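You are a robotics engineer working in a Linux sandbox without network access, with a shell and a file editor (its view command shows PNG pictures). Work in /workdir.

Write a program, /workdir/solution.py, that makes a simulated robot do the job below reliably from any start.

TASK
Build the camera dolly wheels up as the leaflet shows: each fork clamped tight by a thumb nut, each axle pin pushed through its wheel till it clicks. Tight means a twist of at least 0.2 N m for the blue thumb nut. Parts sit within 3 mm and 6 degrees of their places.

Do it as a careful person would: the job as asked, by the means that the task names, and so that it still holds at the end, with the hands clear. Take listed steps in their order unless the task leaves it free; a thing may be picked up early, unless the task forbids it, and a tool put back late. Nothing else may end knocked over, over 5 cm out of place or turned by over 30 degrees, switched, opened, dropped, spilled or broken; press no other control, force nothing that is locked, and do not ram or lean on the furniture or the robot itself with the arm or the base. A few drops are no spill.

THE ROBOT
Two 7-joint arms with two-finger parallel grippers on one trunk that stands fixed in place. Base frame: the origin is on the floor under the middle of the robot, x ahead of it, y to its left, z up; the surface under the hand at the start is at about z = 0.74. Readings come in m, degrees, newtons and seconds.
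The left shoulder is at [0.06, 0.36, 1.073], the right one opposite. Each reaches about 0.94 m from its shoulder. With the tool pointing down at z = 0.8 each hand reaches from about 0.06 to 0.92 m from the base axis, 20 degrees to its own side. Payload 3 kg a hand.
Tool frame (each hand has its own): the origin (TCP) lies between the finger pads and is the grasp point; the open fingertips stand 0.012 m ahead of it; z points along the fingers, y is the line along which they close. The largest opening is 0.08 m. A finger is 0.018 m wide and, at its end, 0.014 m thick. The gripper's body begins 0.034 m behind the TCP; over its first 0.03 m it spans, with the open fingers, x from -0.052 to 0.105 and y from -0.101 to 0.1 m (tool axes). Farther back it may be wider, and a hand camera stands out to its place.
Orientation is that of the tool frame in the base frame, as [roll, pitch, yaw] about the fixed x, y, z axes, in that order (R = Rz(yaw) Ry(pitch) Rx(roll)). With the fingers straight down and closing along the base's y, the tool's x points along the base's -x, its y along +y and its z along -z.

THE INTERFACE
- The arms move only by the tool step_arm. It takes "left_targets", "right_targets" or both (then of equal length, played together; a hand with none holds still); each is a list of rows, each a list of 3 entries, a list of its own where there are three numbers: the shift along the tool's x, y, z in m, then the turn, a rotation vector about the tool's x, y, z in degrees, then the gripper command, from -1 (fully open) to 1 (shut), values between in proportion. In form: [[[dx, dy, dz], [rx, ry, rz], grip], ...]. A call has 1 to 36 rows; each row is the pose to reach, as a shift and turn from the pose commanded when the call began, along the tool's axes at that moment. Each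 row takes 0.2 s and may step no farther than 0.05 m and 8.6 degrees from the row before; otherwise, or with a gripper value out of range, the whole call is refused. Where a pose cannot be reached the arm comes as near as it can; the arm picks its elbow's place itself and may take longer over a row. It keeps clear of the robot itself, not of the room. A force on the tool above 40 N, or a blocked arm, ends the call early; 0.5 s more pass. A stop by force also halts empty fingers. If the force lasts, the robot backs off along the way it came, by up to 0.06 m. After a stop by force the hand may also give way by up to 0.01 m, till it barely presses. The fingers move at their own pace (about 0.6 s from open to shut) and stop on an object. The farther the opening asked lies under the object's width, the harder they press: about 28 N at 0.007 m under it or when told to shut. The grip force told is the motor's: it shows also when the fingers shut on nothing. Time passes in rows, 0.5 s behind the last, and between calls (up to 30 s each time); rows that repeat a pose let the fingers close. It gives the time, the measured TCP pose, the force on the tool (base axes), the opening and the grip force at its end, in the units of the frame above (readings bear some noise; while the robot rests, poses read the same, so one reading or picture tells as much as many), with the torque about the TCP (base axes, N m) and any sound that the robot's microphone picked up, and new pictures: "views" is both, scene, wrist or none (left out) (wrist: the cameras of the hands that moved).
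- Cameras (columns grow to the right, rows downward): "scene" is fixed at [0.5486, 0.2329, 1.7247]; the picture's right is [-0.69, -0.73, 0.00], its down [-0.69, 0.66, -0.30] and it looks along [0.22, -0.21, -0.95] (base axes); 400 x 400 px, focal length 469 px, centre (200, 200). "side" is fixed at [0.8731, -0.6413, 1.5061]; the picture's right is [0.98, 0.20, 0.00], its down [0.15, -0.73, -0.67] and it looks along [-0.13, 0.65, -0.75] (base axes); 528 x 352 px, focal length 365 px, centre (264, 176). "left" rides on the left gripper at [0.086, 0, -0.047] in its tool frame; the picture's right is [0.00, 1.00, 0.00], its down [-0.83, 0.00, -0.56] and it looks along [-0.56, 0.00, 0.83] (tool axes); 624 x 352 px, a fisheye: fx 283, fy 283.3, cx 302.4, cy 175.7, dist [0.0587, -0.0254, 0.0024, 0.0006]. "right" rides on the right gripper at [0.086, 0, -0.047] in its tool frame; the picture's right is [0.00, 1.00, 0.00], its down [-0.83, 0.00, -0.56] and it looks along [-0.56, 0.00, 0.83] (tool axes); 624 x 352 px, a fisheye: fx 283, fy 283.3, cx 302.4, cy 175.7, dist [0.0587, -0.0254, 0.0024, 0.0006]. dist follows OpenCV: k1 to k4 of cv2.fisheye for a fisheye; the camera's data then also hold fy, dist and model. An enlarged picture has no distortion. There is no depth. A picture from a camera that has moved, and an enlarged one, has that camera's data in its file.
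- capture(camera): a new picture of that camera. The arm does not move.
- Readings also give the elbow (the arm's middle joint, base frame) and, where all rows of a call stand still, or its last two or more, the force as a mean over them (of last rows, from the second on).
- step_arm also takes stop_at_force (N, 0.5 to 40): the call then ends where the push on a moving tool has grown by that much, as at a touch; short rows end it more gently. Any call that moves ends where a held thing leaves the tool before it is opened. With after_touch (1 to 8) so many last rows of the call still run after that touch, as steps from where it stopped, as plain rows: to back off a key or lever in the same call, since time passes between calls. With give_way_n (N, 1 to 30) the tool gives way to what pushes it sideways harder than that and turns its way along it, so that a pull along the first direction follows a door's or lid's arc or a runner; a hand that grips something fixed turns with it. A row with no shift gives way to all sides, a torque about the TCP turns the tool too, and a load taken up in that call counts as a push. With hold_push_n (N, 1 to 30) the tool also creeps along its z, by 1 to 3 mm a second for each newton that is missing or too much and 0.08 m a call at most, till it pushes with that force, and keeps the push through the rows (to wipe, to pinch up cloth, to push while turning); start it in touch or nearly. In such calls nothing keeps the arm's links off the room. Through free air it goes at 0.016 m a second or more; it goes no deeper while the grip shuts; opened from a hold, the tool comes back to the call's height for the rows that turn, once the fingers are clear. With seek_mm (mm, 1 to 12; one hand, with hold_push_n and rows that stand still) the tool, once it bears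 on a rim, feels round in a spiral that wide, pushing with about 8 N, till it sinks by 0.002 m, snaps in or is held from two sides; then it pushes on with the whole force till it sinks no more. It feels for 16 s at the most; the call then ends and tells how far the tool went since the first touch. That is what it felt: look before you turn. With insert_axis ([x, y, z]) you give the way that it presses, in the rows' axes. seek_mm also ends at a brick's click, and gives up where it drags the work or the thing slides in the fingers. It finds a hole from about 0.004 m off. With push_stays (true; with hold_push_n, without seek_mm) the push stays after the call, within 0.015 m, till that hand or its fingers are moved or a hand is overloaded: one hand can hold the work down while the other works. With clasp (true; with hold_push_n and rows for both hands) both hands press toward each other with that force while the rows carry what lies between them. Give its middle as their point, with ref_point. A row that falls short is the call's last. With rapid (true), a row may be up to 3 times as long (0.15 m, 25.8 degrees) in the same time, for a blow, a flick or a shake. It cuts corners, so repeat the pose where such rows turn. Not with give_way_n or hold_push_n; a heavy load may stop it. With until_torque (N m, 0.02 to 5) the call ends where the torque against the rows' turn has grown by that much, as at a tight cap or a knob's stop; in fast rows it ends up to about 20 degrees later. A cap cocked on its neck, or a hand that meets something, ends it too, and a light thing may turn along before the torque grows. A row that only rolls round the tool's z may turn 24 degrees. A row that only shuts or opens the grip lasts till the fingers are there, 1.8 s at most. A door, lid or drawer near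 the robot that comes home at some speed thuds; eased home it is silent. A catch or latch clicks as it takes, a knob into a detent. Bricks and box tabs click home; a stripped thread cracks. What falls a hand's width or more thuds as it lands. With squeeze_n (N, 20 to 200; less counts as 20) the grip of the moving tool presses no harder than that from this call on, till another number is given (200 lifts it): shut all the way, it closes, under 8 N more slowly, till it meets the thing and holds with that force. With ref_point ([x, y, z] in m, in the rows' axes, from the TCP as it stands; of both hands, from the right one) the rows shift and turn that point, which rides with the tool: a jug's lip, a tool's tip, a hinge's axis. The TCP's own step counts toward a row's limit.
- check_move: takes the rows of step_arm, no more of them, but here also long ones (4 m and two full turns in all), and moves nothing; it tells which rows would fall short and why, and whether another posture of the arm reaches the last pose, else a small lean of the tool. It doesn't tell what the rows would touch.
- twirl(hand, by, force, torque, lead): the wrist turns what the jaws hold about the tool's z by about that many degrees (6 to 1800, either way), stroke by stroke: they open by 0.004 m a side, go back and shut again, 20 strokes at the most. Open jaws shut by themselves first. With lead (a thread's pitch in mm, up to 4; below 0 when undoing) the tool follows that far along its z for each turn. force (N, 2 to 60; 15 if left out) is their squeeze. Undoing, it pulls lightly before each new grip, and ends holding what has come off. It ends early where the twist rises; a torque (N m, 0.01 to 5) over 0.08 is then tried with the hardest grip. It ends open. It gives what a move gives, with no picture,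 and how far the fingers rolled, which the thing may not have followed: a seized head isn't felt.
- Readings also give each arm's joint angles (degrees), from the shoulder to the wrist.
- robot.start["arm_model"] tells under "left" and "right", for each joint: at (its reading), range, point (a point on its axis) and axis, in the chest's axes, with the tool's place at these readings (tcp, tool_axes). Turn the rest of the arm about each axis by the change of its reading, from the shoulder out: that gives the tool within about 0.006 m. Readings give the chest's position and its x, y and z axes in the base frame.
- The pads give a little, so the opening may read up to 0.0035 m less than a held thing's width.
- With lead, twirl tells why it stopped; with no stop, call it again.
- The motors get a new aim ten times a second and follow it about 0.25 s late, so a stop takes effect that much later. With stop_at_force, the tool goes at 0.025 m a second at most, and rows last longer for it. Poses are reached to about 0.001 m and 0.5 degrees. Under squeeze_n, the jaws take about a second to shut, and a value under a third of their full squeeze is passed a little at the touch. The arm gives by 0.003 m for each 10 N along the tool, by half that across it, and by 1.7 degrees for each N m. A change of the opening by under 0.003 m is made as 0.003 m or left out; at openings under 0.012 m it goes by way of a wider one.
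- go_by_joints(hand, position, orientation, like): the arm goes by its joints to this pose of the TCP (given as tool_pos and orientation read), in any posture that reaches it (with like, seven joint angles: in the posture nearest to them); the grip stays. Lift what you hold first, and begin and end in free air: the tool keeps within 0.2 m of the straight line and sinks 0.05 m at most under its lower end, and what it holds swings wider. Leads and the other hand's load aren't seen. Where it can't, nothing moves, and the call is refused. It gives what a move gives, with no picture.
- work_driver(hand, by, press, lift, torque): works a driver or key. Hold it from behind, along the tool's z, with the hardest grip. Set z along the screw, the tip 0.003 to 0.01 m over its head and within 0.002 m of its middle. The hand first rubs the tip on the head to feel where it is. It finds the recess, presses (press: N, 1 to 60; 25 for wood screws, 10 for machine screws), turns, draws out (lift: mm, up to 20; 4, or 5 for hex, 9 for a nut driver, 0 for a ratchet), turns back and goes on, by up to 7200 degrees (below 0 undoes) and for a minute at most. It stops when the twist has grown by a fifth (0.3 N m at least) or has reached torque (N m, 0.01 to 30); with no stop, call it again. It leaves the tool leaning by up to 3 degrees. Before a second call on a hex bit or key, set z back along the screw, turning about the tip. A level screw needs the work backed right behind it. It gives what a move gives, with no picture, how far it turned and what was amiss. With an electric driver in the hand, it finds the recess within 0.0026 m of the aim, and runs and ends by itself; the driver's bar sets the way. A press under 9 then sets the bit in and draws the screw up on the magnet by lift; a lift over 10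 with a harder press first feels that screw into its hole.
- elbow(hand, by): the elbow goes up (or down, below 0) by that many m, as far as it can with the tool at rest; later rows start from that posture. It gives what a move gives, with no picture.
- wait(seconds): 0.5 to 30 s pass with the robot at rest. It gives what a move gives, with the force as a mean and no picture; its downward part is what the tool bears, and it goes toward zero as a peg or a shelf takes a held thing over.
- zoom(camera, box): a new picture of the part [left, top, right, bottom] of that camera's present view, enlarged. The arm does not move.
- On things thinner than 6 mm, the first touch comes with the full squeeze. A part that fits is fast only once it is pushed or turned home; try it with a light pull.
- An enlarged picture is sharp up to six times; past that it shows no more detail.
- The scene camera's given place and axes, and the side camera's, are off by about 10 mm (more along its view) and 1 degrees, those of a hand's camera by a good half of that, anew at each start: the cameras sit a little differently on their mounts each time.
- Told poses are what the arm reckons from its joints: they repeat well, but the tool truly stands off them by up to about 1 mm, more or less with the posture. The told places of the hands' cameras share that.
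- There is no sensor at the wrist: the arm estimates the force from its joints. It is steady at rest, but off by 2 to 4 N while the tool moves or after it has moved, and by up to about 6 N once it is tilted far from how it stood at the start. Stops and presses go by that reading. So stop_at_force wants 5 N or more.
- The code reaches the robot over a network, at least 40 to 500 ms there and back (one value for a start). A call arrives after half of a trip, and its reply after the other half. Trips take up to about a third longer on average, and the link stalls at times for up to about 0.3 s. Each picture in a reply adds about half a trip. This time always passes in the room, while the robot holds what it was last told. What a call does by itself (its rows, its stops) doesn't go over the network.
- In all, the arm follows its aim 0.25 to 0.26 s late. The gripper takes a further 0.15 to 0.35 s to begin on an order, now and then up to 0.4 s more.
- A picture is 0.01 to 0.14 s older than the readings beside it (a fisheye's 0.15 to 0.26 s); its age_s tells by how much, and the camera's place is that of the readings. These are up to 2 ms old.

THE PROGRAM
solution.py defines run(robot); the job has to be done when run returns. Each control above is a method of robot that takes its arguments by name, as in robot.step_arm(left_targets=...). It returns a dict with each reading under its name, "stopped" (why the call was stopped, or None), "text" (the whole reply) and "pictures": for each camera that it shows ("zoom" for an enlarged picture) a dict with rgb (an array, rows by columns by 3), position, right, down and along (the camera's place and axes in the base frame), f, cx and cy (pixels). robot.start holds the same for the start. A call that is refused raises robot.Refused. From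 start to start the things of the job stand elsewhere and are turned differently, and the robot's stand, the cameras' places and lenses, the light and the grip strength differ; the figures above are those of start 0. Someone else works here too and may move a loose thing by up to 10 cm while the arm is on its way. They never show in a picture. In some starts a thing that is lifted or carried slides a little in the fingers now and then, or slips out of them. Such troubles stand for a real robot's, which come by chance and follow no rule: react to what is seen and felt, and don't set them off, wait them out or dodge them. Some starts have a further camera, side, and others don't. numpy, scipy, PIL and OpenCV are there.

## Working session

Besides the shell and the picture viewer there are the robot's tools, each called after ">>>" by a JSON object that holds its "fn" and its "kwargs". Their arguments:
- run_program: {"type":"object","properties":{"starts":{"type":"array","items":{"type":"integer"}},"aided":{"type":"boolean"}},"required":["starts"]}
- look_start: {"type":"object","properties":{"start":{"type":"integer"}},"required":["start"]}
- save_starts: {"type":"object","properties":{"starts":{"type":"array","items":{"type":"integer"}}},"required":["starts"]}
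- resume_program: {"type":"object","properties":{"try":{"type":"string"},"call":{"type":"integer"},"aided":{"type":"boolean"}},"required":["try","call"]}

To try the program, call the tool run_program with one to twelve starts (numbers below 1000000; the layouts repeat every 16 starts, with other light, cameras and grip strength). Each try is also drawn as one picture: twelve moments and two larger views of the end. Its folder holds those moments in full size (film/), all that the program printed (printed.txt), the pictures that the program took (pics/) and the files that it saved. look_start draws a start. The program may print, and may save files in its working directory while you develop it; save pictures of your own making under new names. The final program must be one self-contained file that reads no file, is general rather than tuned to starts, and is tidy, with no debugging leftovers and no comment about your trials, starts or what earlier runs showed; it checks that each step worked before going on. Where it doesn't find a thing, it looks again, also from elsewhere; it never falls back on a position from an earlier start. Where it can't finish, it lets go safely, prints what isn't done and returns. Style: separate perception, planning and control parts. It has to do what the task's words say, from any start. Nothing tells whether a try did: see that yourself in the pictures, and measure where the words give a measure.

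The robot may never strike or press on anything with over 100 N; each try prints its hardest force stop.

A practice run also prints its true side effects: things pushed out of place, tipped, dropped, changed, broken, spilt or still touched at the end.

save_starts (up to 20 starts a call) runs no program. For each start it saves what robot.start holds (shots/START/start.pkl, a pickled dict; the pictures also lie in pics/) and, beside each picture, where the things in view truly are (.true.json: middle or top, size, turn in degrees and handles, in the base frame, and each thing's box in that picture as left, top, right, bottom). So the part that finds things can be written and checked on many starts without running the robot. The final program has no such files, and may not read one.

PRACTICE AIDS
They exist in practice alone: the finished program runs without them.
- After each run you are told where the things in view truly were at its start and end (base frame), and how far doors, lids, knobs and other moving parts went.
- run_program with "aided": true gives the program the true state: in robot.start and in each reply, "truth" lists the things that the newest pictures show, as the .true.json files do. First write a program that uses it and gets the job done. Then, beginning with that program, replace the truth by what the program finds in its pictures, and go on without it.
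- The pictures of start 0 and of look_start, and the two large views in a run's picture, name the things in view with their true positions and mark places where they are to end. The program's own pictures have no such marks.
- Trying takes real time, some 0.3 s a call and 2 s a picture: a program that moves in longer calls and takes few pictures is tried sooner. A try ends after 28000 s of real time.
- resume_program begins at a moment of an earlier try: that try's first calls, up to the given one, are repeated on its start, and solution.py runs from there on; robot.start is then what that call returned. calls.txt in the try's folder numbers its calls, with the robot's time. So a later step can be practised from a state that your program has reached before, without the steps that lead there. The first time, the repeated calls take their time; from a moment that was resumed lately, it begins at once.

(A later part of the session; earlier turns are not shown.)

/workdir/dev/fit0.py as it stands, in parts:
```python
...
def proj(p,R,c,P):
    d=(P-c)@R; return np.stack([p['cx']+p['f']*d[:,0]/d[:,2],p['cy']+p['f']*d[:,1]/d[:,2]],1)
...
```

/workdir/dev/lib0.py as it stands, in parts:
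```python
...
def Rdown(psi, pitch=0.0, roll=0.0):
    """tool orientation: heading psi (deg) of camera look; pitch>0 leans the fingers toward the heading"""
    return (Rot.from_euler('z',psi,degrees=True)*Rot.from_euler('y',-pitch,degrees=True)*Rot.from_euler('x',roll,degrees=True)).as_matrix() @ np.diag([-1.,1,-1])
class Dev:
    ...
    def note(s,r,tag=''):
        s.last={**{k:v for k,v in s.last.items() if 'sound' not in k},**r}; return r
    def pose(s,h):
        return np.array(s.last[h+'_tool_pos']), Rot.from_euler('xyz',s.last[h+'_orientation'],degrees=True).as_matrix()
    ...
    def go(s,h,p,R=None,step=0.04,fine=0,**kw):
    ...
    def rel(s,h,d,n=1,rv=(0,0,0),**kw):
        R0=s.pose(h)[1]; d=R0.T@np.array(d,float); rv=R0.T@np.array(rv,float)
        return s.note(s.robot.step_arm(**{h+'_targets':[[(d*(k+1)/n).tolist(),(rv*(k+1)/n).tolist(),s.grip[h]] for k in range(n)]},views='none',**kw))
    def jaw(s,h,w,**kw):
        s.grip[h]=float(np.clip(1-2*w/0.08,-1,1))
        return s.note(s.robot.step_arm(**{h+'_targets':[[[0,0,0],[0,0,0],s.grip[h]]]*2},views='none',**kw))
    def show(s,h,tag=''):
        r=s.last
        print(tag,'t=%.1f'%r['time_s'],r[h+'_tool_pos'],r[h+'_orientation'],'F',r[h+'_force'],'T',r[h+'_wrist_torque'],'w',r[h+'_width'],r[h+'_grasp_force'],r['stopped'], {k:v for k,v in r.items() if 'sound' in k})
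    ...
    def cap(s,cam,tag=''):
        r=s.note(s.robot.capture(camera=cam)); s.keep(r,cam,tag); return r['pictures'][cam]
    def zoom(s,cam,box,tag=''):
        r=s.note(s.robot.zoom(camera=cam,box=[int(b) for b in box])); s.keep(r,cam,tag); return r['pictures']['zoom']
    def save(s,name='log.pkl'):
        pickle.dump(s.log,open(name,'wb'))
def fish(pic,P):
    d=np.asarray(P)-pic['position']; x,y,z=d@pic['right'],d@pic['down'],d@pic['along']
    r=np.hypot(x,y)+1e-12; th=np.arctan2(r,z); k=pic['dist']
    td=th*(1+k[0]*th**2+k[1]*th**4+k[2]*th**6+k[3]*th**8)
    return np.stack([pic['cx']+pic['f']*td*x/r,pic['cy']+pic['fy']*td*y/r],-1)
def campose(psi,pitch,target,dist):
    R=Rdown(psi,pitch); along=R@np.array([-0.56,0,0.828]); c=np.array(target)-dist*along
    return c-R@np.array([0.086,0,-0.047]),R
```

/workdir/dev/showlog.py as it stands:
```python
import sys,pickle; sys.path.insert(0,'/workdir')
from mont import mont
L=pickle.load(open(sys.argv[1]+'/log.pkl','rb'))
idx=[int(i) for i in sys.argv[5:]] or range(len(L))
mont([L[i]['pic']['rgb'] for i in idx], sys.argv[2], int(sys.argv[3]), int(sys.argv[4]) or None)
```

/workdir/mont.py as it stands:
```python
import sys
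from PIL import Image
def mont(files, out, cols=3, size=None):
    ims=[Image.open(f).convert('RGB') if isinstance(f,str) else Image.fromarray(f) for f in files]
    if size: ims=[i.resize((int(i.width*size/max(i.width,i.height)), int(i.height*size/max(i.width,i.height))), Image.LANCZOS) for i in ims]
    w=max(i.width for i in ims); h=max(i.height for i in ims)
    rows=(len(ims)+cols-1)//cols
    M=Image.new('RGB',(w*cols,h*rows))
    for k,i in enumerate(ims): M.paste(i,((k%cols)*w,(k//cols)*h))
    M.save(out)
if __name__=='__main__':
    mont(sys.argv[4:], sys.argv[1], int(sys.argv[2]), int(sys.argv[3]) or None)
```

View /workdir/m1.png

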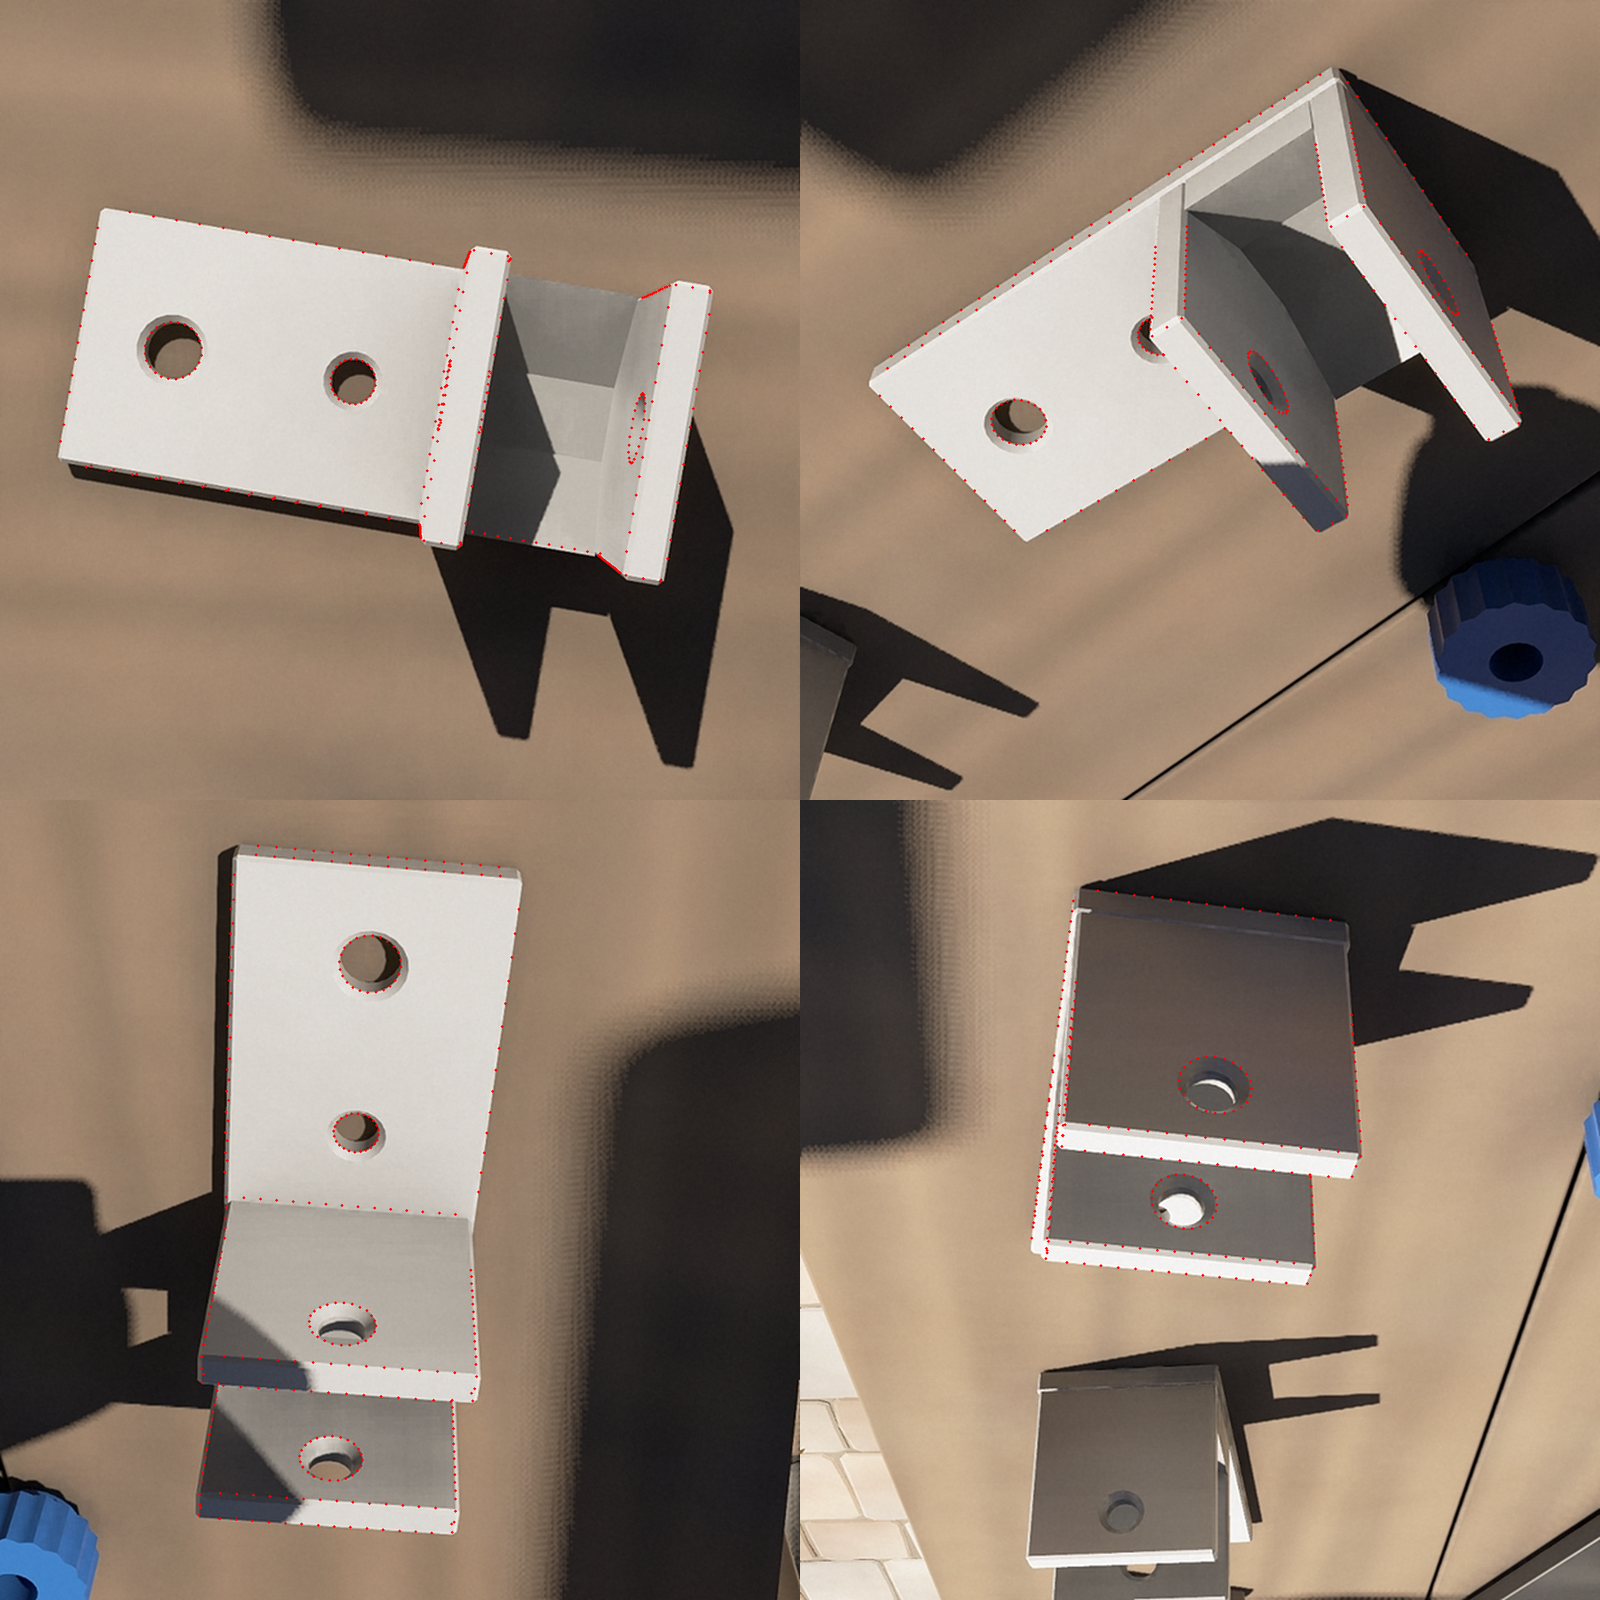

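```bash
cd /workdir; cat > dev/meas.py <<'EOF'
import sys; sys.path.insert(0,'dev')
from fit0 import *
L=pickle.load(open('runs/005_start0/log.pkl','rb'))
HE=np.array([7.3,3.4,-3.3,0.3762,-0.9086,-1.2026])
def camof(e,HE=HE):
    Rt=Rot.from_euler('xyz',e['read']['left_orientation'],degrees=True).as_matrix()
    a=np.array([-.5615,0,.8275]);a/=np.linalg.norm(a);R=Rt@np.stack([[0,1,0],np.cross(a,[0,1,0]),a],1); c=np.array(e['read']['left_tool_pos'])*1000+Rt@[86,0,-47.5]
    return R@Rot.from_rotvec(HE[3:]/200).as_matrix(), c+R@HE[:3]
def tri(obs,sc):
    r=least_squares(lambda X:np.concatenate([proj(L[i]['pic'],*camof(L[i]),X[None])[0]-np.array(u)*sc for i,u in obs.items()]),[800,0,750.])
    return r.x,r.fun.std()
if __name__=='__main__':
    Rd=Rot.from_euler('z',-111,degrees=True).as_matrix()
    pts={'ring':[(272,274),(274,274),(273,266)],'s1':[(229,179),(276,169),(224,166)],'s2':[(380,232),(384,300),(390,256)],'s3':[(179,325),(156,260),(160,289)],'s4':[(305,362),(273,366),(309,354)],
    'd1':[(185,157),(314,137),(248,120)],'d2':[(415,240),(417,276),(416,218)],'d3':[(143,308),(133,277),(149,311)],'d4':[(336,365),(247,375),(292,370)]}
    from PIL import Image
    for k,v in pts.items():
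        for perm in [v]:
            X,e=tri(dict(zip((11,13,14),perm)),624/560); print(k,X,(X-[801,-48,740])@Rd,e)
        for i,u in zip((11,13,14),v):
            R,c=camof(L[i]);p=L[i]['pic'];u=np.array(u)*624/560;d=R@[(u[0]-p['cx'])/p['f'],(u[1]-p['cy'])/p['f'],1]
            z={'r':747,'s':761,'d':750}[k[0]]; print('    ',((c+d*(z-c[2])/d[2]-[801,-48,740])@Rd).round(1),end='')
        print()
EOF
python3 dev/meas.py
```

```text
ring [800.429  -47.7744 748.8339] [-0.006  -0.6139  8.8339] 0.7256512093746909
     [-0.5 -0.1  7. ]     [0.4 0.1 7. ]     [1.8 0.6 7. ]
s1 [782.6287 -66.742  553.5653] [  24.0808  -10.4346 -186.4347] 24.389732199511855
     [ 47.9 -61.5  21. ]     [-51.9 -60.9  21. ]     [-51.  -59.6  21. ]
s2 [856.8805 -10.625  731.1352] [-54.9184  38.7749  -8.8648] 54.879469717932444
     [-49.3 -61.8  21. ]     [-50.8  56.4  21. ]     [-49.5  58.   21. ]
s3 [749.9908 -68.7374 799.7992] [ 37.6401 -40.1896  59.7992] 48.90514066654025
     [49.4 55.7 21. ]     [ 46.9 -62.7  21. ]     [ 47.4 -60.8  21. ]
s4 [807.6858 -37.6531 837.5419] [-12.0557   2.5337  97.5419] 17.555281916525914
     [-48.5  57.3  21. ]     [48.3 57.4 21. ]     [48.7 57.4 21. ]
d1 [ 854.4345 -144.1486  139.5492] [  70.6133   84.342  -600.4508] 37.8744874851146
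     [ 75.7 -60.8  10. ]     [-77.9 -59.   10. ]     [-77.3 -58.6  10. ]
d2 [867.2268  16.0982 730.1105] [-83.5744  38.8573  -9.8895] 55.450928185522095
     [-78.  -60.2  10. ]     [-76.5  61.2  10. ]     [-75.8  61.1  10. ]
d3 [742.8816 -89.1578 798.3651] [ 59.2519 -39.5085  58.3651] 46.78955476681323
     [77.4 59.1 10. ]     [ 77.  -60.5  10. ]     [ 78.6 -60.2  10. ]
d4 [792.7645 -27.5911 858.2625] [-16.102  -15.0024 118.2625] 26.56826466828202
     [-77.5  61.4  10. ]     [78.5 60.4 10. ]     [79.1 60.6 10. ]
```

```bash
cd /workdir; cat >> dev/lib0.py <<'EOF'
def zoom_at(D,h,P,half,tag):
    p,R=D.pose(h); a=np.array([-.5615,0,.8275]); C=R@np.stack([[0,1,0],np.cross(a,[0,1,0]),a],1)
    pic=dict(D.robot.start['pictures'][h]); pic.update(position=p+R@[.086,0,-.0475]+C@[.0073,.0034,-.0033],right=C[:,0],down=C[:,1],along=C[:,2])
    u=fish(pic,np.array(P)); box=[u[0]-half,u[1]-half,u[0]+half,u[1]+half]
    try: z=D.zoom(h,box,tag); print('   zoom',np.round(box),z['f'],z['cx'],z['cy'],z['rgb'].shape)
    except D.robot.Refused as e: print('refused',box,e)
def Rz(a): return Rot.from_euler('z',a,degrees=True).as_matrix()
EOF
cat > solution.py <<'EOF'
import sys; sys.path.insert(0,'/workdir/dev')
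from lib0 import *
def run(robot):
    D=Dev(robot); h='left'
    D.go('right',[0.55,-0.40,1.0],Rdown(0))
    deck=np.array([.8006,-.0478,.748]); Rd=Rz(69)
    # stud close-ups
    S=deck+Rd@[.05,.06,0]
    for psi in (-21,-111):
        p,R=campose(psi,0,S+Rd@[.013,0,.005],0.15); D.go(h,p+[0,0,.05],R); D.go(h,p,R); zoom_at(D,h,S+Rd@[.013,0,.005],52,'stud')
    # fork
    F=np.array([.6205,.1592,.74])+Rz(80.4)@[.027,0,0]
    D.go(h,F+[0,0,.12],Rdown(-9.6)); D.jaw(h,.055); D.go(h,F+[0,0,.030],Rdown(-9.6),step=.02,fine=1); D.show(h,'at fork')
    D.cap(h,'pre')
    D.jaw(h,0); D.show(h,'grip'); print(D.last['text'])
    D.rel(h,[0,0,.04],3); D.show(h,'lift')
    G=S+Rd@[.055,0,0]
    D.go(h,G+[0,0,.030+.017]+Rd@[0,-.03,0],Rdown(-21),step=.02,fine=1); D.show(h,'hover')
    D.cap(h,'hover'); zoom_at(D,h,S+Rd@[.025,-.01,.02],130,'hover')
    D.go(h,G+[0,0,.030+.017],Rdown(-21),step=.02,fine=1); D.show(h,'hover')
    zoom_at(D,h,S+Rd@[.025,0,.02],130,'hover'); zoom_at(D,h,S+Rd@[.012,0,.015],60,'hover')
    D.rel(h,[0,0,-.021],10,stop_at_force=8); D.show(h,'down'); print(D.last['text'][:300])
    zoom_at(D,h,S+Rd@[.012,0,.005],60,'down')
    D.save()
EOF
```

```text
(no output)
```

>>> {"fn": "run_program", "kwargs": {"starts": [0], "aided": true}}

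```text
start 0: the program ran to its end; ended at 30 s after 24 calls; force stops 0; side effects: dolly fork is still touched; picture: runs/006_start0/film.png
truly, at the start (base frame, m): dolly deck middle [0.801, -0.048, 0.75], turned -111.0 degrees; wheel fork middle [0.615, 0.029, 0.761], turned 96.0 degrees; dolly wheel middle [0.864, 0.289, 0.771], turned -153.0 degrees; wheel fork middle [0.62, 0.159, 0.761], turned 80.0 degrees; dolly wheel middle [0.886, 0.244, 0.771], turned -153.0 degrees; wheel fork middle [0.605, -0.089, 0.761], turned -111.0 degrees; dolly wheel middle [0.858, -0.282, 0.771], turned -153.0 degrees; wheel fork middle [0.624, -0.21, 0.761], turned -105.0 degrees; dolly wheel middle [0.881, -0.326, 0.771], turned -153.0 degrees; blue thumb nut middle [0.699, 0.16, 0.748], turned -117.0 degrees; axle pin middle [0.775, 0.221, 0.756], turned -125.0 degrees; blue thumb nut middle [0.687, 0.239, 0.748], turned -118.0 degrees; axle pin middle [0.813, 0.239, 0.756], turned -125.0 degrees; blue thumb nut middle [0.653, -0.375, 0.748], turned -97.0 degrees; axle pin middle [0.774, -0.358, 0.756], turned -124.0 degrees; blue thumb nut middle [0.666, -0.294, 0.748], turned -106.0 degrees
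truly, at the end (base frame, m): dolly deck middle [0.801, -0.048, 0.75], turned -111.0 degrees; wheel fork middle [0.615, 0.029, 0.761], turned 96.0 degrees; dolly wheel middle [0.864, 0.289, 0.771], turned -153.0 degrees; wheel fork middle [0.773, 0.046, 0.769], turned 24.0 degrees; dolly wheel middle [0.886, 0.244, 0.771], turned -153.0 degrees; wheel fork middle [0.605, -0.089, 0.761], turned -111.0 degrees; dolly wheel middle [0.858, -0.282, 0.771], turned -153.0 degrees; wheel fork middle [0.624, -0.21, 0.761], turned -105.0 degrees; dolly wheel middle [0.881, -0.326, 0.771], turned -153.0 degrees; blue thumb nut middle [0.699, 0.16, 0.748], turned -117.0 degrees; axle pin middle [0.775, 0.221, 0.756], turned -125.0 degrees; blue thumb nut middle [0.687, 0.239, 0.748], turned -118.0 degrees; axle pin middle [0.813, 0.239, 0.756], turned -125.0 degrees; blue thumb nut middle [0.653, -0.375, 0.748], turned -97.0 degrees; axle pin middle [0.774, -0.358, 0.756], turned -124.0 degrees; blue thumb nut middle [0.666, -0.294, 0.748], turned -106.0 degrees
   zoom [237. 115. 341. 219.] 1656.8 393.6 365.1 (624, 624, 3)
   zoom [236. 118. 340. 222.] 1656.8 405.8 352.9 (624, 624, 3)
at fork t=17.1 [0.6255, 0.1858, 0.7698] [-179.9, 0.0, 170.1] F [1.6, -0.9, 1.0] T [0.14, -0.04, 0.08] w 0.055 0.0 None {}
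grip t=18.7 [0.6248, 0.1863, 0.7696] [179.8, 0.2, 170.2] F [1.7, -0.4, 0.7] T [0.06, 0.01, 0.02] w 0.03 28.5 None {}
time_s: 18.7
left_tool_pos: [0.6248, 0.1863, 0.7696]
left_orientation: [179.8, 0.2, 170.2]
left_force: [1.7, -0.4, 0.7]
left_mean force: [1.65, -0.6, 0.8]
left_wrist_torque: [0.06, 0.01, 0.02]
left_width: 0.03
left_grasp_force: 28.5
left_joint angles: [14.0, 36.1, 2.9, 116.6, -4.2, 27.2, 10.3]
left_elbow: [0.3041, 0.2952, 1.2802]
right_tool_pos: [0.5499, -0.4, 0.9999]
right_orientation: [180.0, 0.0, -179.9]
right_force: [1.1, 0.1, 0.2]
right_mean force: [1.05, 0.12, -0.02]
right_wrist_torque: [-0.15, 0.2, -0.1]
right_width: 0.08
right_grasp_force: 0.1
right_joint angles: [0.7, -4.3, -5.3, 134.9, -0.5, 49.4, -4.4]
right_elbow: [0.1181, -0.3671, 1.394]
left joints allow a turn about the tool's z of: [250.0, -150.0]
chest position: [-0.0, 0.0001, 1.0729]
chest axes: [[1.0, 0.0, 0.0], [0.0, 1.0, 0.0], [0.0, 0.0, 1.0]]
lift t=19.9 [0.6241, 0.1858, 0.8103] [179.8, 0.2, 170.1] F [1.8, -0.1, -1.6] T [-0.04, 0.11, 0.03] w 0.03 28.0 None {}
hover t=23.9 [0.8073, 0.0637, 0.7949] [-180.0, -0.1, 159.3] F [1.1, -0.3, 0.3] T [0.1, 0.13, 0.06] w 0.03 27.8 None {}
   zoom [ 71.  78. 331. 338.] 482.6 569.9 221.3 (624, 624, 3)
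hover t=26.6 [0.783, 0.0716, 0.7952] [-179.9, 0.2, 159.2] F [0.7, 0.2, 0.1] T [-0.02, 0.0, -0.05] w 0.03 27.7 None {}
refused [np.float64(82.448534558598), np.float64(105.82965290551189), np.float64(342.448534558598), np.float64(365.8296529055119)] 365 is not a number from 0 to 352
   zoom [127. 166. 247. 286.] 1161.9 853.8 65.7 (624, 624, 3)
down t=29.7 [0.7828, 0.0717, 0.7779] [-180.0, 0.1, 159.2] F [0.8, -1.1, 1.9] T [0.08, -0.03, -0.06] w 0.03 27.9 stopped in row 10 (left hand): the force on the tool changed by as much as was asked; the commanded pose now lies on the row's line, as far along as the tool got {}
time_s: 29.7
left_tool_pos: [0.7828, 0.0717, 0.7779]
left_orientation: [-180.0, 0.1, 159.2]
left_force: [0.8, -1.1, 1.9]
left_wrist_torque: [0.08, -0.03, -0.06]
left_width: 0.03
left_grasp_force: 27.9
left_joint angles: [20.3, 66.4, 2.5, 56.6, -2.7, 56.9, 2.0]
left_elbow: [0.361, 0.245, 1.1239]
righ
   zoom [122. 179. 242. 299.] 1121.8 866.4 13.9 (624, 624, 3)
```

```bash
cd /workdir; python3 dev/showlog.py runs/006_start0 m1.png 3 0 0 1 4 5 6 3
```

```text
(no output)
```

View /workdir/m1.png

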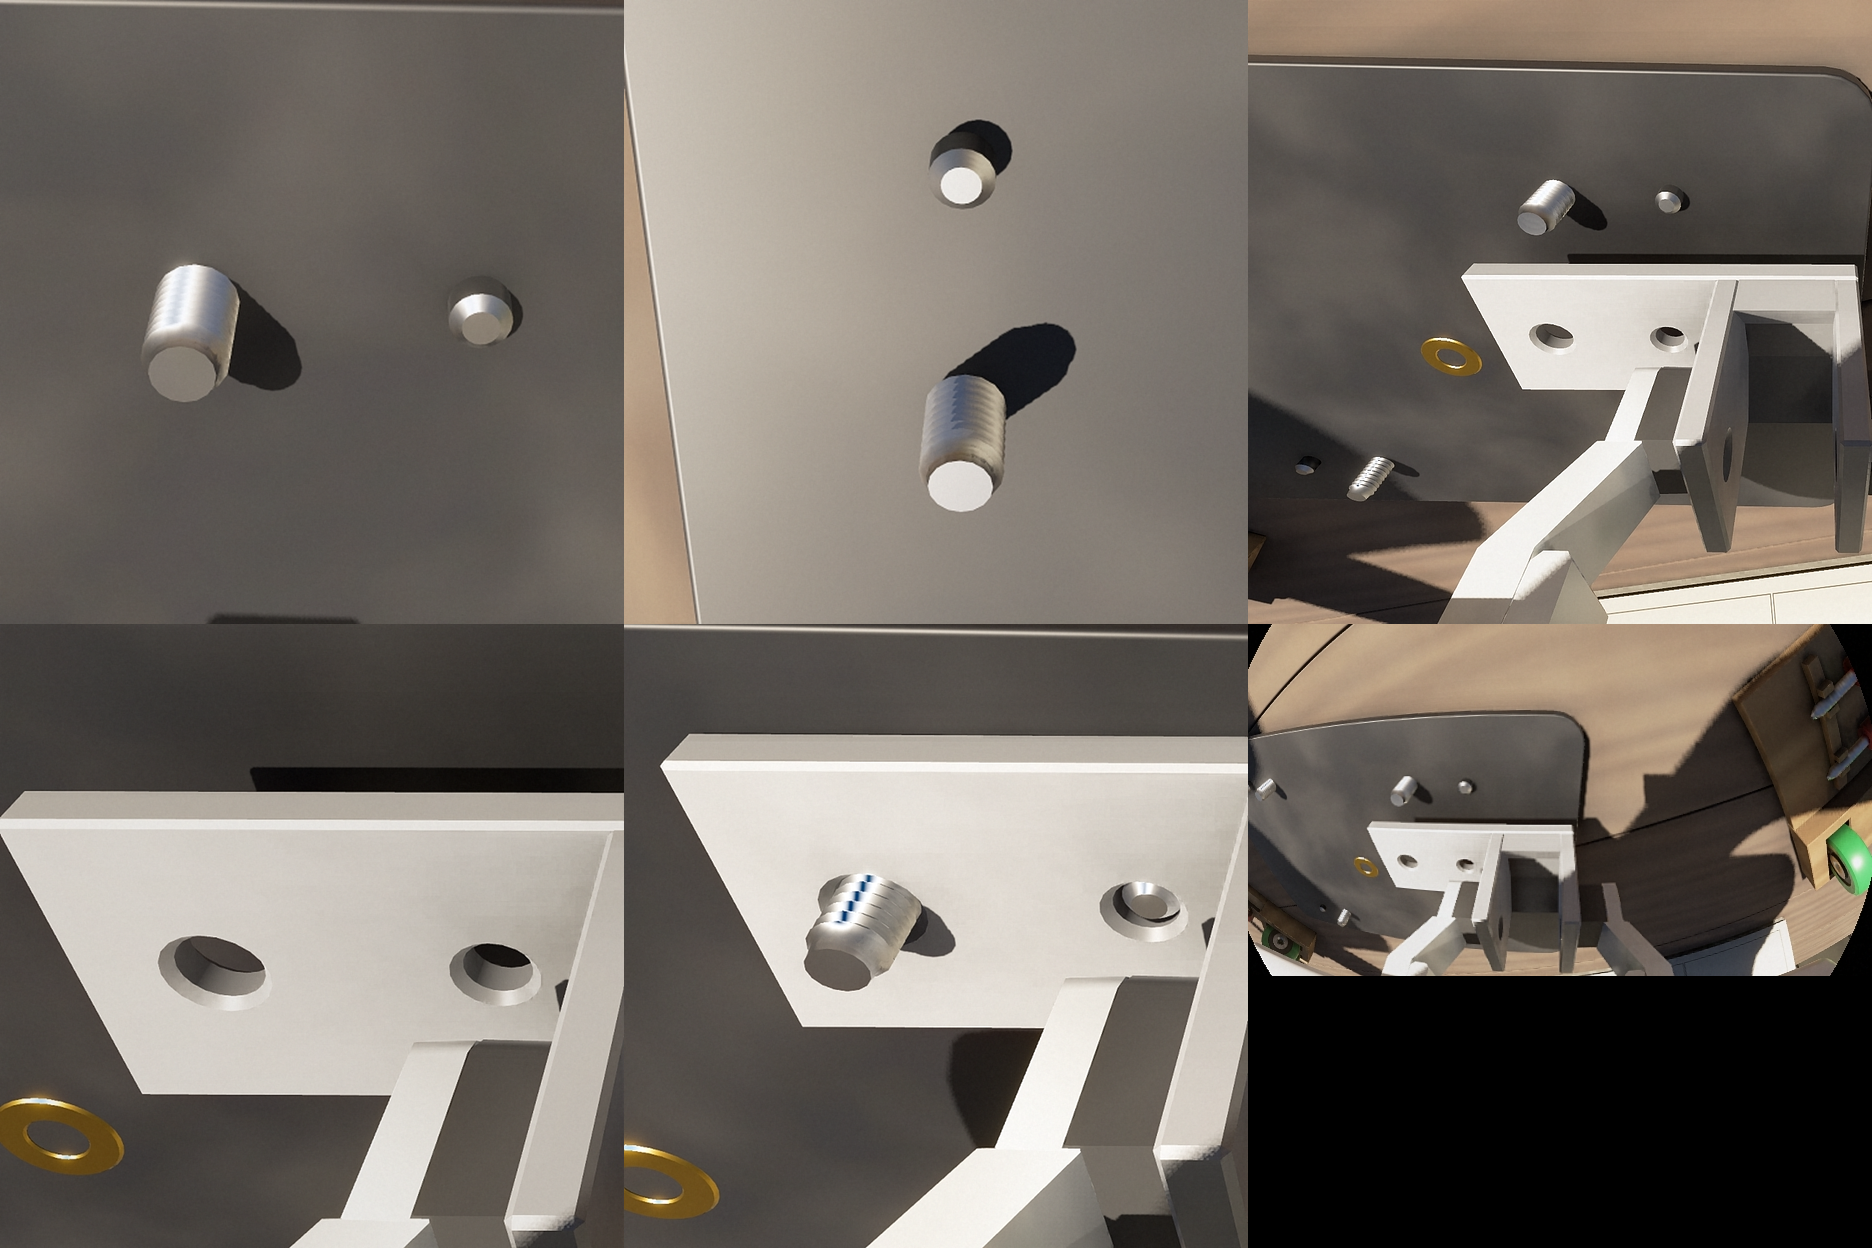

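```bash
cd /workdir; tail -3 runs/006_start0/calls.txt; cat > solution.py <<'EOF'
import sys; sys.path.insert(0,'/workdir/dev')
from lib0 import *
def head(r): print('   >>',[l for l in r['text'].split('\n') if not l.startswith(('right_','chest','left_tool','left_orient','left_elbow','time_s','left_force','left_wrist','left_width','left_grasp'))], [k for k in r if not k.startswith(('right_','left_','chest'))])
def run(robot):
    robot.start['pictures']=pickle.load(open('/workdir/shots/0/start.pkl','rb'))['pictures']
    D=Dev(robot); h='left'
    deck=np.array([.8006,-.0478,.748]); Rd=Rz(69)
    S=deck+Rd@[.05,.06,0]
    D.jaw(h,.045); D.rel(h,[0,0,.06],3)
    N=np.array([.699,.160,.74])
    D.go(h,N+[0,0,.09],Rdown(-21)); D.go(h,N+[0,0,.015],Rdown(-21),step=.02,fine=1); D.jaw(h,0); D.show(h,'nut')
    D.rel(h,[0,0,.07],3)
    D.go(h,S+[0,0,.08],Rdown(-21)); D.go(h,S+[0,0,.015+.016],Rdown(-21),step=.02,fine=1); D.show(h,'hover')
    zoom_at(D,h,S+[0,0,.018],60,'nuthover')
    r=D.rel(h,[0,0,-.012],6,stop_at_force=6); D.show(h,'down'); head(r)
    zoom_at(D,h,S+[0,0,.018],60,'nutdown')
    for k in range(4):
        r=D.note(robot.twirl(hand=h,by=720,force=15,torque=0.3,lead=1.25)); D.show(h,'twirl'); head(r)
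        zoom_at(D,h,S+[0,0,.012],60,'twirl')
    D.save()
EOF
```

```text
21 26.9 s zoom
22 29.7 s step_arm
23 29.8 s zoom
```

>>> {"fn": "resume_program", "kwargs": {"try": "006_start0", "call": 23, "aided": true}}

```text
start 0: the program ran to its end; ended at 243 s after 21 calls; force stops 0; side effects: none; picture: runs/007_start0/film.png
truly, at the start (base frame, m): dolly deck middle [0.801, -0.048, 0.75], turned -111.0 degrees; wheel fork middle [0.615, 0.029, 0.761], turned 96.0 degrees; dolly wheel middle [0.864, 0.289, 0.771], turned -153.0 degrees; wheel fork middle [0.62, 0.159, 0.761], turned 80.0 degrees; dolly wheel middle [0.886, 0.244, 0.771], turned -153.0 degrees; wheel fork middle [0.605, -0.089, 0.761], turned -111.0 degrees; dolly wheel middle [0.858, -0.282, 0.771], turned -153.0 degrees; wheel fork middle [0.624, -0.21, 0.761], turned -105.0 degrees; dolly wheel middle [0.881, -0.326, 0.771], turned -153.0 degrees; blue thumb nut middle [0.699, 0.16, 0.748], turned -117.0 degrees; axle pin middle [0.775, 0.221, 0.756], turned -125.0 degrees; blue thumb nut middle [0.687, 0.239, 0.748], turned -118.0 degrees; axle pin middle [0.813, 0.239, 0.756], turned -125.0 degrees; blue thumb nut middle [0.653, -0.375, 0.748], turned -97.0 degrees; axle pin middle [0.774, -0.358, 0.756], turned -124.0 degrees; blue thumb nut middle [0.666, -0.294, 0.748], turned -106.0 degrees
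truly, at the end (base frame, m): dolly deck middle [0.799, -0.048, 0.75], turned -111.0 degrees; wheel fork middle [0.615, 0.029, 0.761], turned 96.0 degrees; dolly wheel middle [0.864, 0.289, 0.771], turned -153.0 degrees; wheel fork middle [0.771, 0.047, 0.769], turned -110.0 degrees; dolly wheel middle [0.886, 0.244, 0.771], turned -153.0 degrees; wheel fork middle [0.605, -0.089, 0.761], turned -111.0 degrees; dolly wheel middle [0.858, -0.282, 0.771], turned -153.0 degrees; wheel fork middle [0.624, -0.21, 0.761], turned -105.0 degrees; dolly wheel middle [0.881, -0.326, 0.771], turned -153.0 degrees; blue thumb nut middle [0.761, 0.02, 0.761], turned -133.0 degrees; axle pin middle [0.775, 0.221, 0.756], turned -125.0 degrees; blue thumb nut middle [0.687, 0.239, 0.748], turned -118.0 degrees; axle pin middle [0.813, 0.239, 0.756], turned -125.0 degrees; blue thumb nut middle [0.653, -0.375, 0.748], turned -97.0 degrees; axle pin middle [0.774, -0.358, 0.756], turned -124.0 degrees; blue thumb nut middle [0.666, -0.294, 0.748], turned -106.0 degrees
. 328.] 1281.3 417.2 -146.8 (624, 624, 3)
down t=45.0 [0.7622, 0.0209, 0.7758] [-179.7, -0.1, 159.3] F [1.0, -0.8, 1.9] T [0.17, 0.03, 0.15] w 0.025 28.1 stopped in row 4 (left hand): the force on the tool changed by as much as was asked; the commanded pose now lies on the row's line, as far along as the tool got {}
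   >> ['left_joint angles: [23.9, 67.3, 3.3, 55.1, -3.2, 57.7, 6.2]', "left joints allow a turn about the tool's z of: [230.0, -120.0]", "stopped in row 4 (left hand): the force on the tool changed by as much as was asked; the commanded pose now lies on the row's line, as far along as the tool got"] ['stopped', 'text', 'time_s', "left joints allow a turn about the tool's z of", 'stopped in row 4 (left hand)', 'truth', 'pictures']
   zoom [221. 215. 341. 335.] 1262.8 421.5 -172.2 (624, 624, 3)
twirl t=86.7 [0.7624, 0.0203, 0.7736] [-179.6, -0.4, -20.7] F [0.7, -2.1, 0.9] T [0.11, -0.01, -0.06] w 0.039 0.1 None {}
   >> ['left_mean force: [0.64, -1.71, 0.83]', 'left_joint angles: [11.9, 70.7, 26.0, 54.3, -29.1, 60.0, -164.2]', 'fingers rolled: 720.0', 'strokes: 5'] ['stopped', 'text', 'time_s', 'fingers rolled', 'strokes', 'truth', 'pictures']
   zoom [223. 206. 343. 326.] 1289.7 417.6 -133.9 (624, 624, 3)
twirl t=137.5 [0.7625, 0.0208, 0.7748] [-179.9, -0.5, -21.2] F [1.9, -2.5, 2.3] T [0.18, -0.02, -0.06] w 0.0386 0.0 None {}
   >> ['left_mean force: [1.15, -1.73, 0.75]', 'left_joint angles: [11.6, 70.4, 26.1, 54.8, -28.8, 59.7, -165.0]', 'fingers rolled: 720.0', 'strokes: 5'] ['stopped', 'text', 'time_s', 'fingers rolled', 'strokes', 'truth', 'pictures']
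   zoom [224. 203. 344. 323.] 1298.0 407.2 -125.4 (624, 624, 3)
twirl t=187.3 [0.762, 0.0203, 0.7741] [179.8, -0.6, -21.2] F [0.5, -3.0, -0.1] T [0.25, -0.05, 0.09] w 0.0386 0.1 None {}
   >> ['left_mean force: [0.79, -2.09, 0.05]', 'left_joint angles: [11.3, 70.4, 26.6, 55.1, -29.0, 59.4, -164.9]', 'fingers rolled: 720.0', 'strokes: 5'] ['stopped', 'text', 'time_s', 'fingers rolled', 'strokes', 'truth', 'pictures']
   zoom [222. 204. 342. 324.] 1293.2 422.8 -130.2 (624, 624, 3)
twirl t=243.1 [0.7607, 0.0204, 0.7758] [179.7, -0.7, -21.3] F [-0.5, -1.0, -0.6] T [0.17, -0.21, 0.03] w 0.0386 0.1 None {}
   >> ['left_mean force: [0.24, -0.37, 0.33]', 'left_joint angles: [11.0, 69.8, 26.8, 56.2, -29.2, 59.0, -164.7]', 'fingers rolled: 720.0', 'strokes: 5'] ['stopped', 'text', 'time_s', 'fingers rolled', 'strokes', 'truth', 'pictures']
   zoom [221. 199. 341. 319.] 1309.0 428.5 -103.7 (624, 624, 3)
```

```bash
cd /workdir; python3 dev/showlog.py runs/007_start0 m1.png 3 480
```

```text
(no output)
```

View /workdir/m1.png

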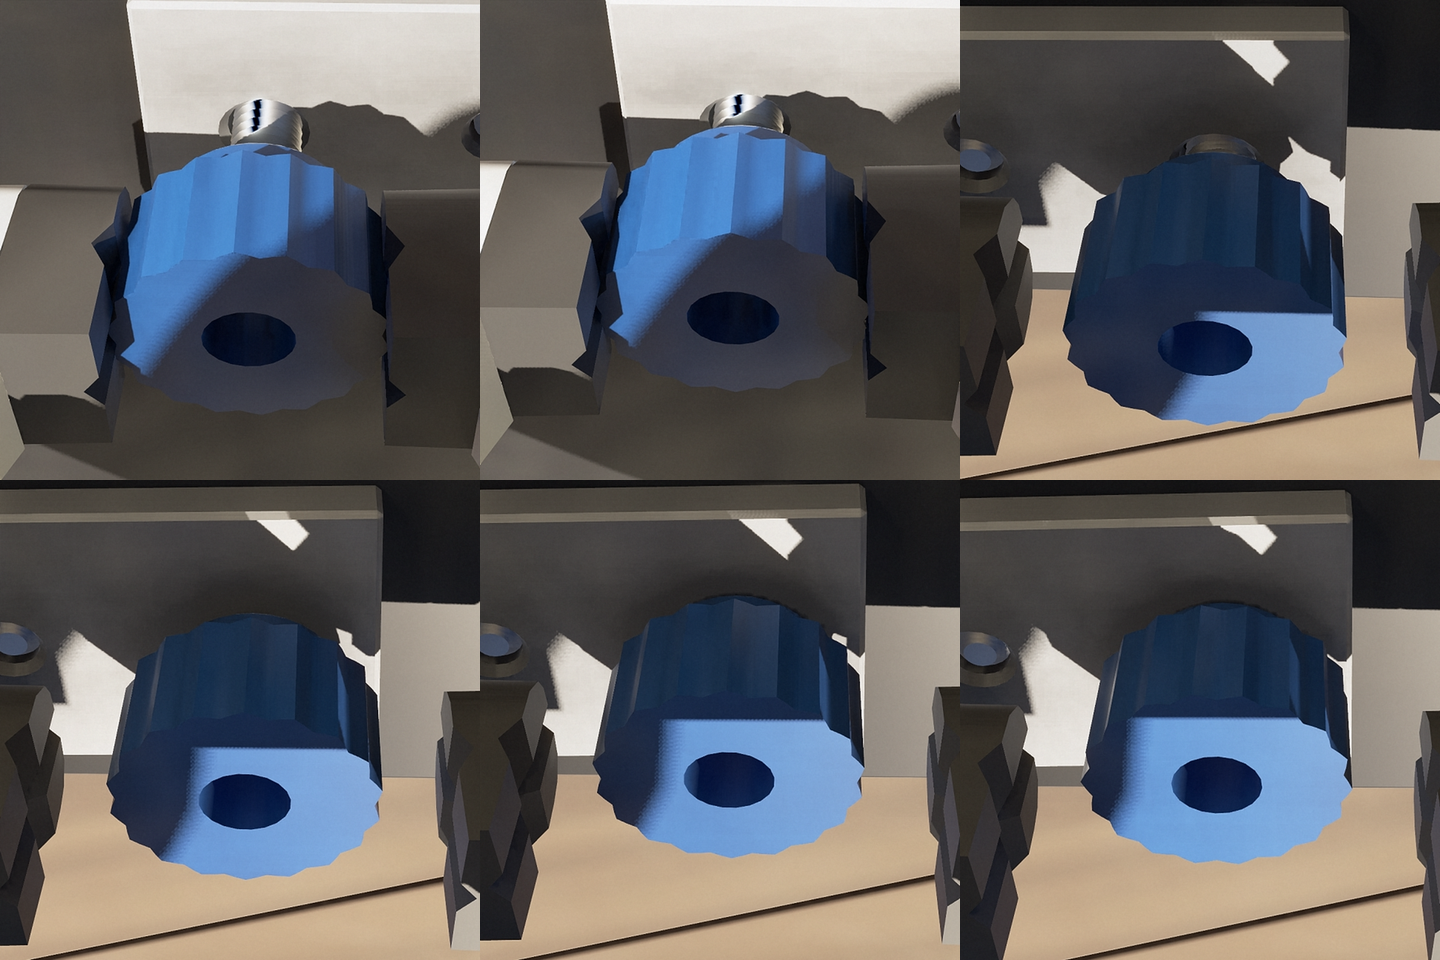

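```bash
cd /workdir; tail -9 runs/007_start0/calls.txt; cat >> dev/lib0.py <<'EOF'
def head(r): print('   >>',[l for l in r['text'].split('\n') if not l.startswith(('right_','chest','left_tool','left_orient','left_elbow','time_s','left_force','left_wrist','left_width','left_grasp','left_joint','left joints'))])
def truth(r,name):
    return [(t['centre'],t['yaw']) for t in r.get('truth',[]) if name in t['name']]
def init(robot,start=0):
    robot.start['pictures']=pickle.load(open('/workdir/shots/%d/start.pkl'%start,'rb'))['pictures']
    if 'left_tool_pos' not in robot.start: robot.start.update({k:v for k,v in robot.wait(seconds=.5).items() if k!='pictures'})
    return Dev(robot)
EOF
cat > solution.py <<'EOF'
import sys; sys.path.insert(0,'/workdir/dev')
from lib0 import *
def run(robot):
    D=init(robot); h='left'
    D.go(h,[.761,.020,.7685],Rdown(-100));D.go(h,[.761,.020,.7685],Rdown(0),fine=1); D.show(h)
    D.jaw(h,0); D.show(h,'grip')
    for k in range(16):
        r=D.rel(h,[0,0,0],1,rv=[0,0,-8]); 
        print(r['left_orientation'],r['left_wrist_torque'],r['left_force'],r['left_width'],r['stopped'],[l for l in r['text'].split('\n') if 'sound' in l or 'heard' in l], truth(r,'deck'),truth(r,'nut')[:1])
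    D.jaw(h,.04);D.show(h,'open')
    D.cap('scene')
    D.save()
EOF
```

```text
36 45.1 s zoom
37 86.7 s twirl
38 86.9 s zoom
39 137.5 s twirl
40 137.7 s zoom
41 187.3 s twirl
42 187.5 s zoom
43 243.1 s twirl
44 243.2 s zoom
```

>>> {"fn": "resume_program", "kwargs": {"try": "007_start0", "call": 43, "aided": true}}

```text
start 0: the program ran to its end; ended at 269 s after 22 calls; force stops 0; side effects: none; picture: runs/008_start0/film.png
truly, at the start (base frame, m): dolly deck middle [0.801, -0.048, 0.75], turned -111.0 degrees; wheel fork middle [0.615, 0.029, 0.761], turned 96.0 degrees; dolly wheel middle [0.864, 0.289, 0.771], turned -153.0 degrees; wheel fork middle [0.62, 0.159, 0.761], turned 80.0 degrees; dolly wheel middle [0.886, 0.244, 0.771], turned -153.0 degrees; wheel fork middle [0.605, -0.089, 0.761], turned -111.0 degrees; dolly wheel middle [0.858, -0.282, 0.771], turned -153.0 degrees; wheel fork middle [0.624, -0.21, 0.761], turned -105.0 degrees; dolly wheel middle [0.881, -0.326, 0.771], turned -153.0 degrees; blue thumb nut middle [0.699, 0.16, 0.748], turned -117.0 degrees; axle pin middle [0.775, 0.221, 0.756], turned -125.0 degrees; blue thumb nut middle [0.687, 0.239, 0.748], turned -118.0 degrees; axle pin middle [0.813, 0.239, 0.756], turned -125.0 degrees; blue thumb nut middle [0.653, -0.375, 0.748], turned -97.0 degrees; axle pin middle [0.774, -0.358, 0.756], turned -124.0 degrees; blue thumb nut middle [0.666, -0.294, 0.748], turned -106.0 degrees
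truly, at the end (base frame, m): dolly deck middle [0.799, -0.048, 0.75], turned -111.0 degrees; wheel fork middle [0.615, 0.029, 0.761], turned 96.0 degrees; dolly wheel middle [0.864, 0.289, 0.771], turned -153.0 degrees; wheel fork middle [0.771, 0.047, 0.769], turned -112.0 degrees; dolly wheel middle [0.886, 0.244, 0.771], turned -153.0 degrees; wheel fork middle [0.605, -0.089, 0.761], turned -111.0 degrees; dolly wheel middle [0.858, -0.282, 0.771], turned -153.0 degrees; wheel fork middle [0.624, -0.21, 0.761], turned -105.0 degrees; dolly wheel middle [0.881, -0.326, 0.771], turned -153.0 degrees; blue thumb nut middle [0.761, 0.021, 0.761], turned -140.0 degrees; axle pin middle [0.775, 0.221, 0.756], turned -125.0 degrees; blue thumb nut middle [0.687, 0.239, 0.748], turned -118.0 degrees; axle pin middle [0.813, 0.239, 0.756], turned -125.0 degrees; blue thumb nut middle [0.653, -0.375, 0.748], turned -97.0 degrees; axle pin middle [0.774, -0.358, 0.756], turned -124.0 degrees; blue thumb nut middle [0.666, -0.294, 0.748], turned -106.0 degrees
 w 0.0374 0.0 None {}
grip t=251.9 [0.7606, 0.0209, 0.7688] [-179.8, 0.0, 180.0] F [-0.2, -3.3, 3.8] T [0.17, -0.33, 0.05] w 0.0254 28.6 None {}
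[-180.0, 0.0, 172.6] [0.02, -0.34, 0.14] [-0.1, -2.6, 4.5] 0.025 None [] [([0.799, -0.048, 0.75], -111.0)] [([0.761, 0.021, 0.761], -133.0)]
[-179.7, -0.2, 164.7] [0.12, -0.11, 0.31] [-0.1, -3.2, 4.3] 0.025 None [] [([0.799, -0.048, 0.75], -111.0)] [([0.761, 0.021, 0.761], -135.0)]
[-179.9, -0.2, 156.6] [0.11, -0.3, 0.29] [-1.1, -1.9, 4.5] 0.025 None [] [([0.799, -0.048, 0.75], -111.0)] [([0.761, 0.021, 0.761], -138.0)]
[180.0, -0.1, 148.6] [0.12, -0.17, 0.12] [0.7, -3.3, 3.3] 0.0246 None [] [([0.799, -0.048, 0.75], -111.0)] [([0.761, 0.021, 0.761], -138.0)]
[-180.0, 0.0, 140.7] [0.02, -0.11, 0.2] [2.2, -2.7, 3.4] 0.025 None [] [([0.799, -0.048, 0.75], -111.0)] [([0.761, 0.021, 0.761], -138.0)]
[-179.8, 0.0, 132.8] [0.09, -0.32, 0.07] [-2.3, -1.3, 3.7] 0.0254 None [] [([0.799, -0.048, 0.75], -111.0)] [([0.761, 0.021, 0.761], -139.0)]
[-179.9, 0.0, 124.7] [0.12, -0.21, -0.04] [-4.2, -0.7, 5.7] 0.025 None [] [([0.799, -0.048, 0.75], -111.0)] [([0.761, 0.021, 0.761], -139.0)]
[-179.7, 0.1, 116.6] [0.01, -0.23, 0.18] [-1.2, -0.6, 5.6] 0.025 None [] [([0.799, -0.048, 0.75], -111.0)] [([0.761, 0.021, 0.761], -139.0)]
[-179.9, 0.0, 108.7] [0.26, -0.02, 0.15] [-4.2, -1.0, 5.8] 0.025 None [] [([0.799, -0.048, 0.75], -111.0)] [([0.761, 0.021, 0.761], -139.0)]
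[180.0, 0.0, 100.7] [0.12, 0.02, 0.13] [2.7, -1.1, 4.3] 0.025 None [] [([0.799, -0.048, 0.75], -111.0)] [([0.761, 0.021, 0.761], -139.0)]
[-179.9, 0.2, 93.0] [0.27, -0.1, 0.34] [-2.4, 0.1, 5.8] 0.025 None [] [([0.799, -0.048, 0.75], -111.0)] [([0.761, 0.021, 0.761], -139.0)]
[180.0, 0.1, 84.6] [0.11, 0.0, 0.28] [1.4, -0.7, 4.8] 0.0254 None [] [([0.799, -0.048, 0.75], -111.0)] [([0.761, 0.021, 0.761], -140.0)]
[179.9, 0.1, 76.7] [0.14, -0.01, 0.17] [1.2, -1.0, 3.9] 0.025 None [] [([0.799, -0.048, 0.75], -111.0)] [([0.761, 0.021, 0.761], -140.0)]
[179.9, 0.2, 68.8] [0.13, -0.03, 0.32] [2.5, -3.6, 3.7] 0.0246 None [] [([0.799, -0.048, 0.75], -111.0)] [([0.761, 0.021, 0.761], -140.0)]
[-180.0, 0.2, 60.8] [0.15, -0.18, 0.22] [2.5, -0.9, 3.4] 0.025 None [] [([0.799, -0.048, 0.75], -111.0)] [([0.761, 0.021, 0.761], -140.0)]
[180.0, 0.1, 52.8] [0.08, -0.17, 0.21] [1.4, -0.1, 3.8] 0.025 None [] [([0.799, -0.048, 0.75], -111.0)] [([0.761, 0.021, 0.761], -140.0)]
open t=268.2 [0.7618, 0.0219, 0.7691] [-180.0, 0.1, 52.9] F [0.6, 0.0, 0.3] T [0.1, -0.09, 0.07] w 0.0398 0.0 None {}
```

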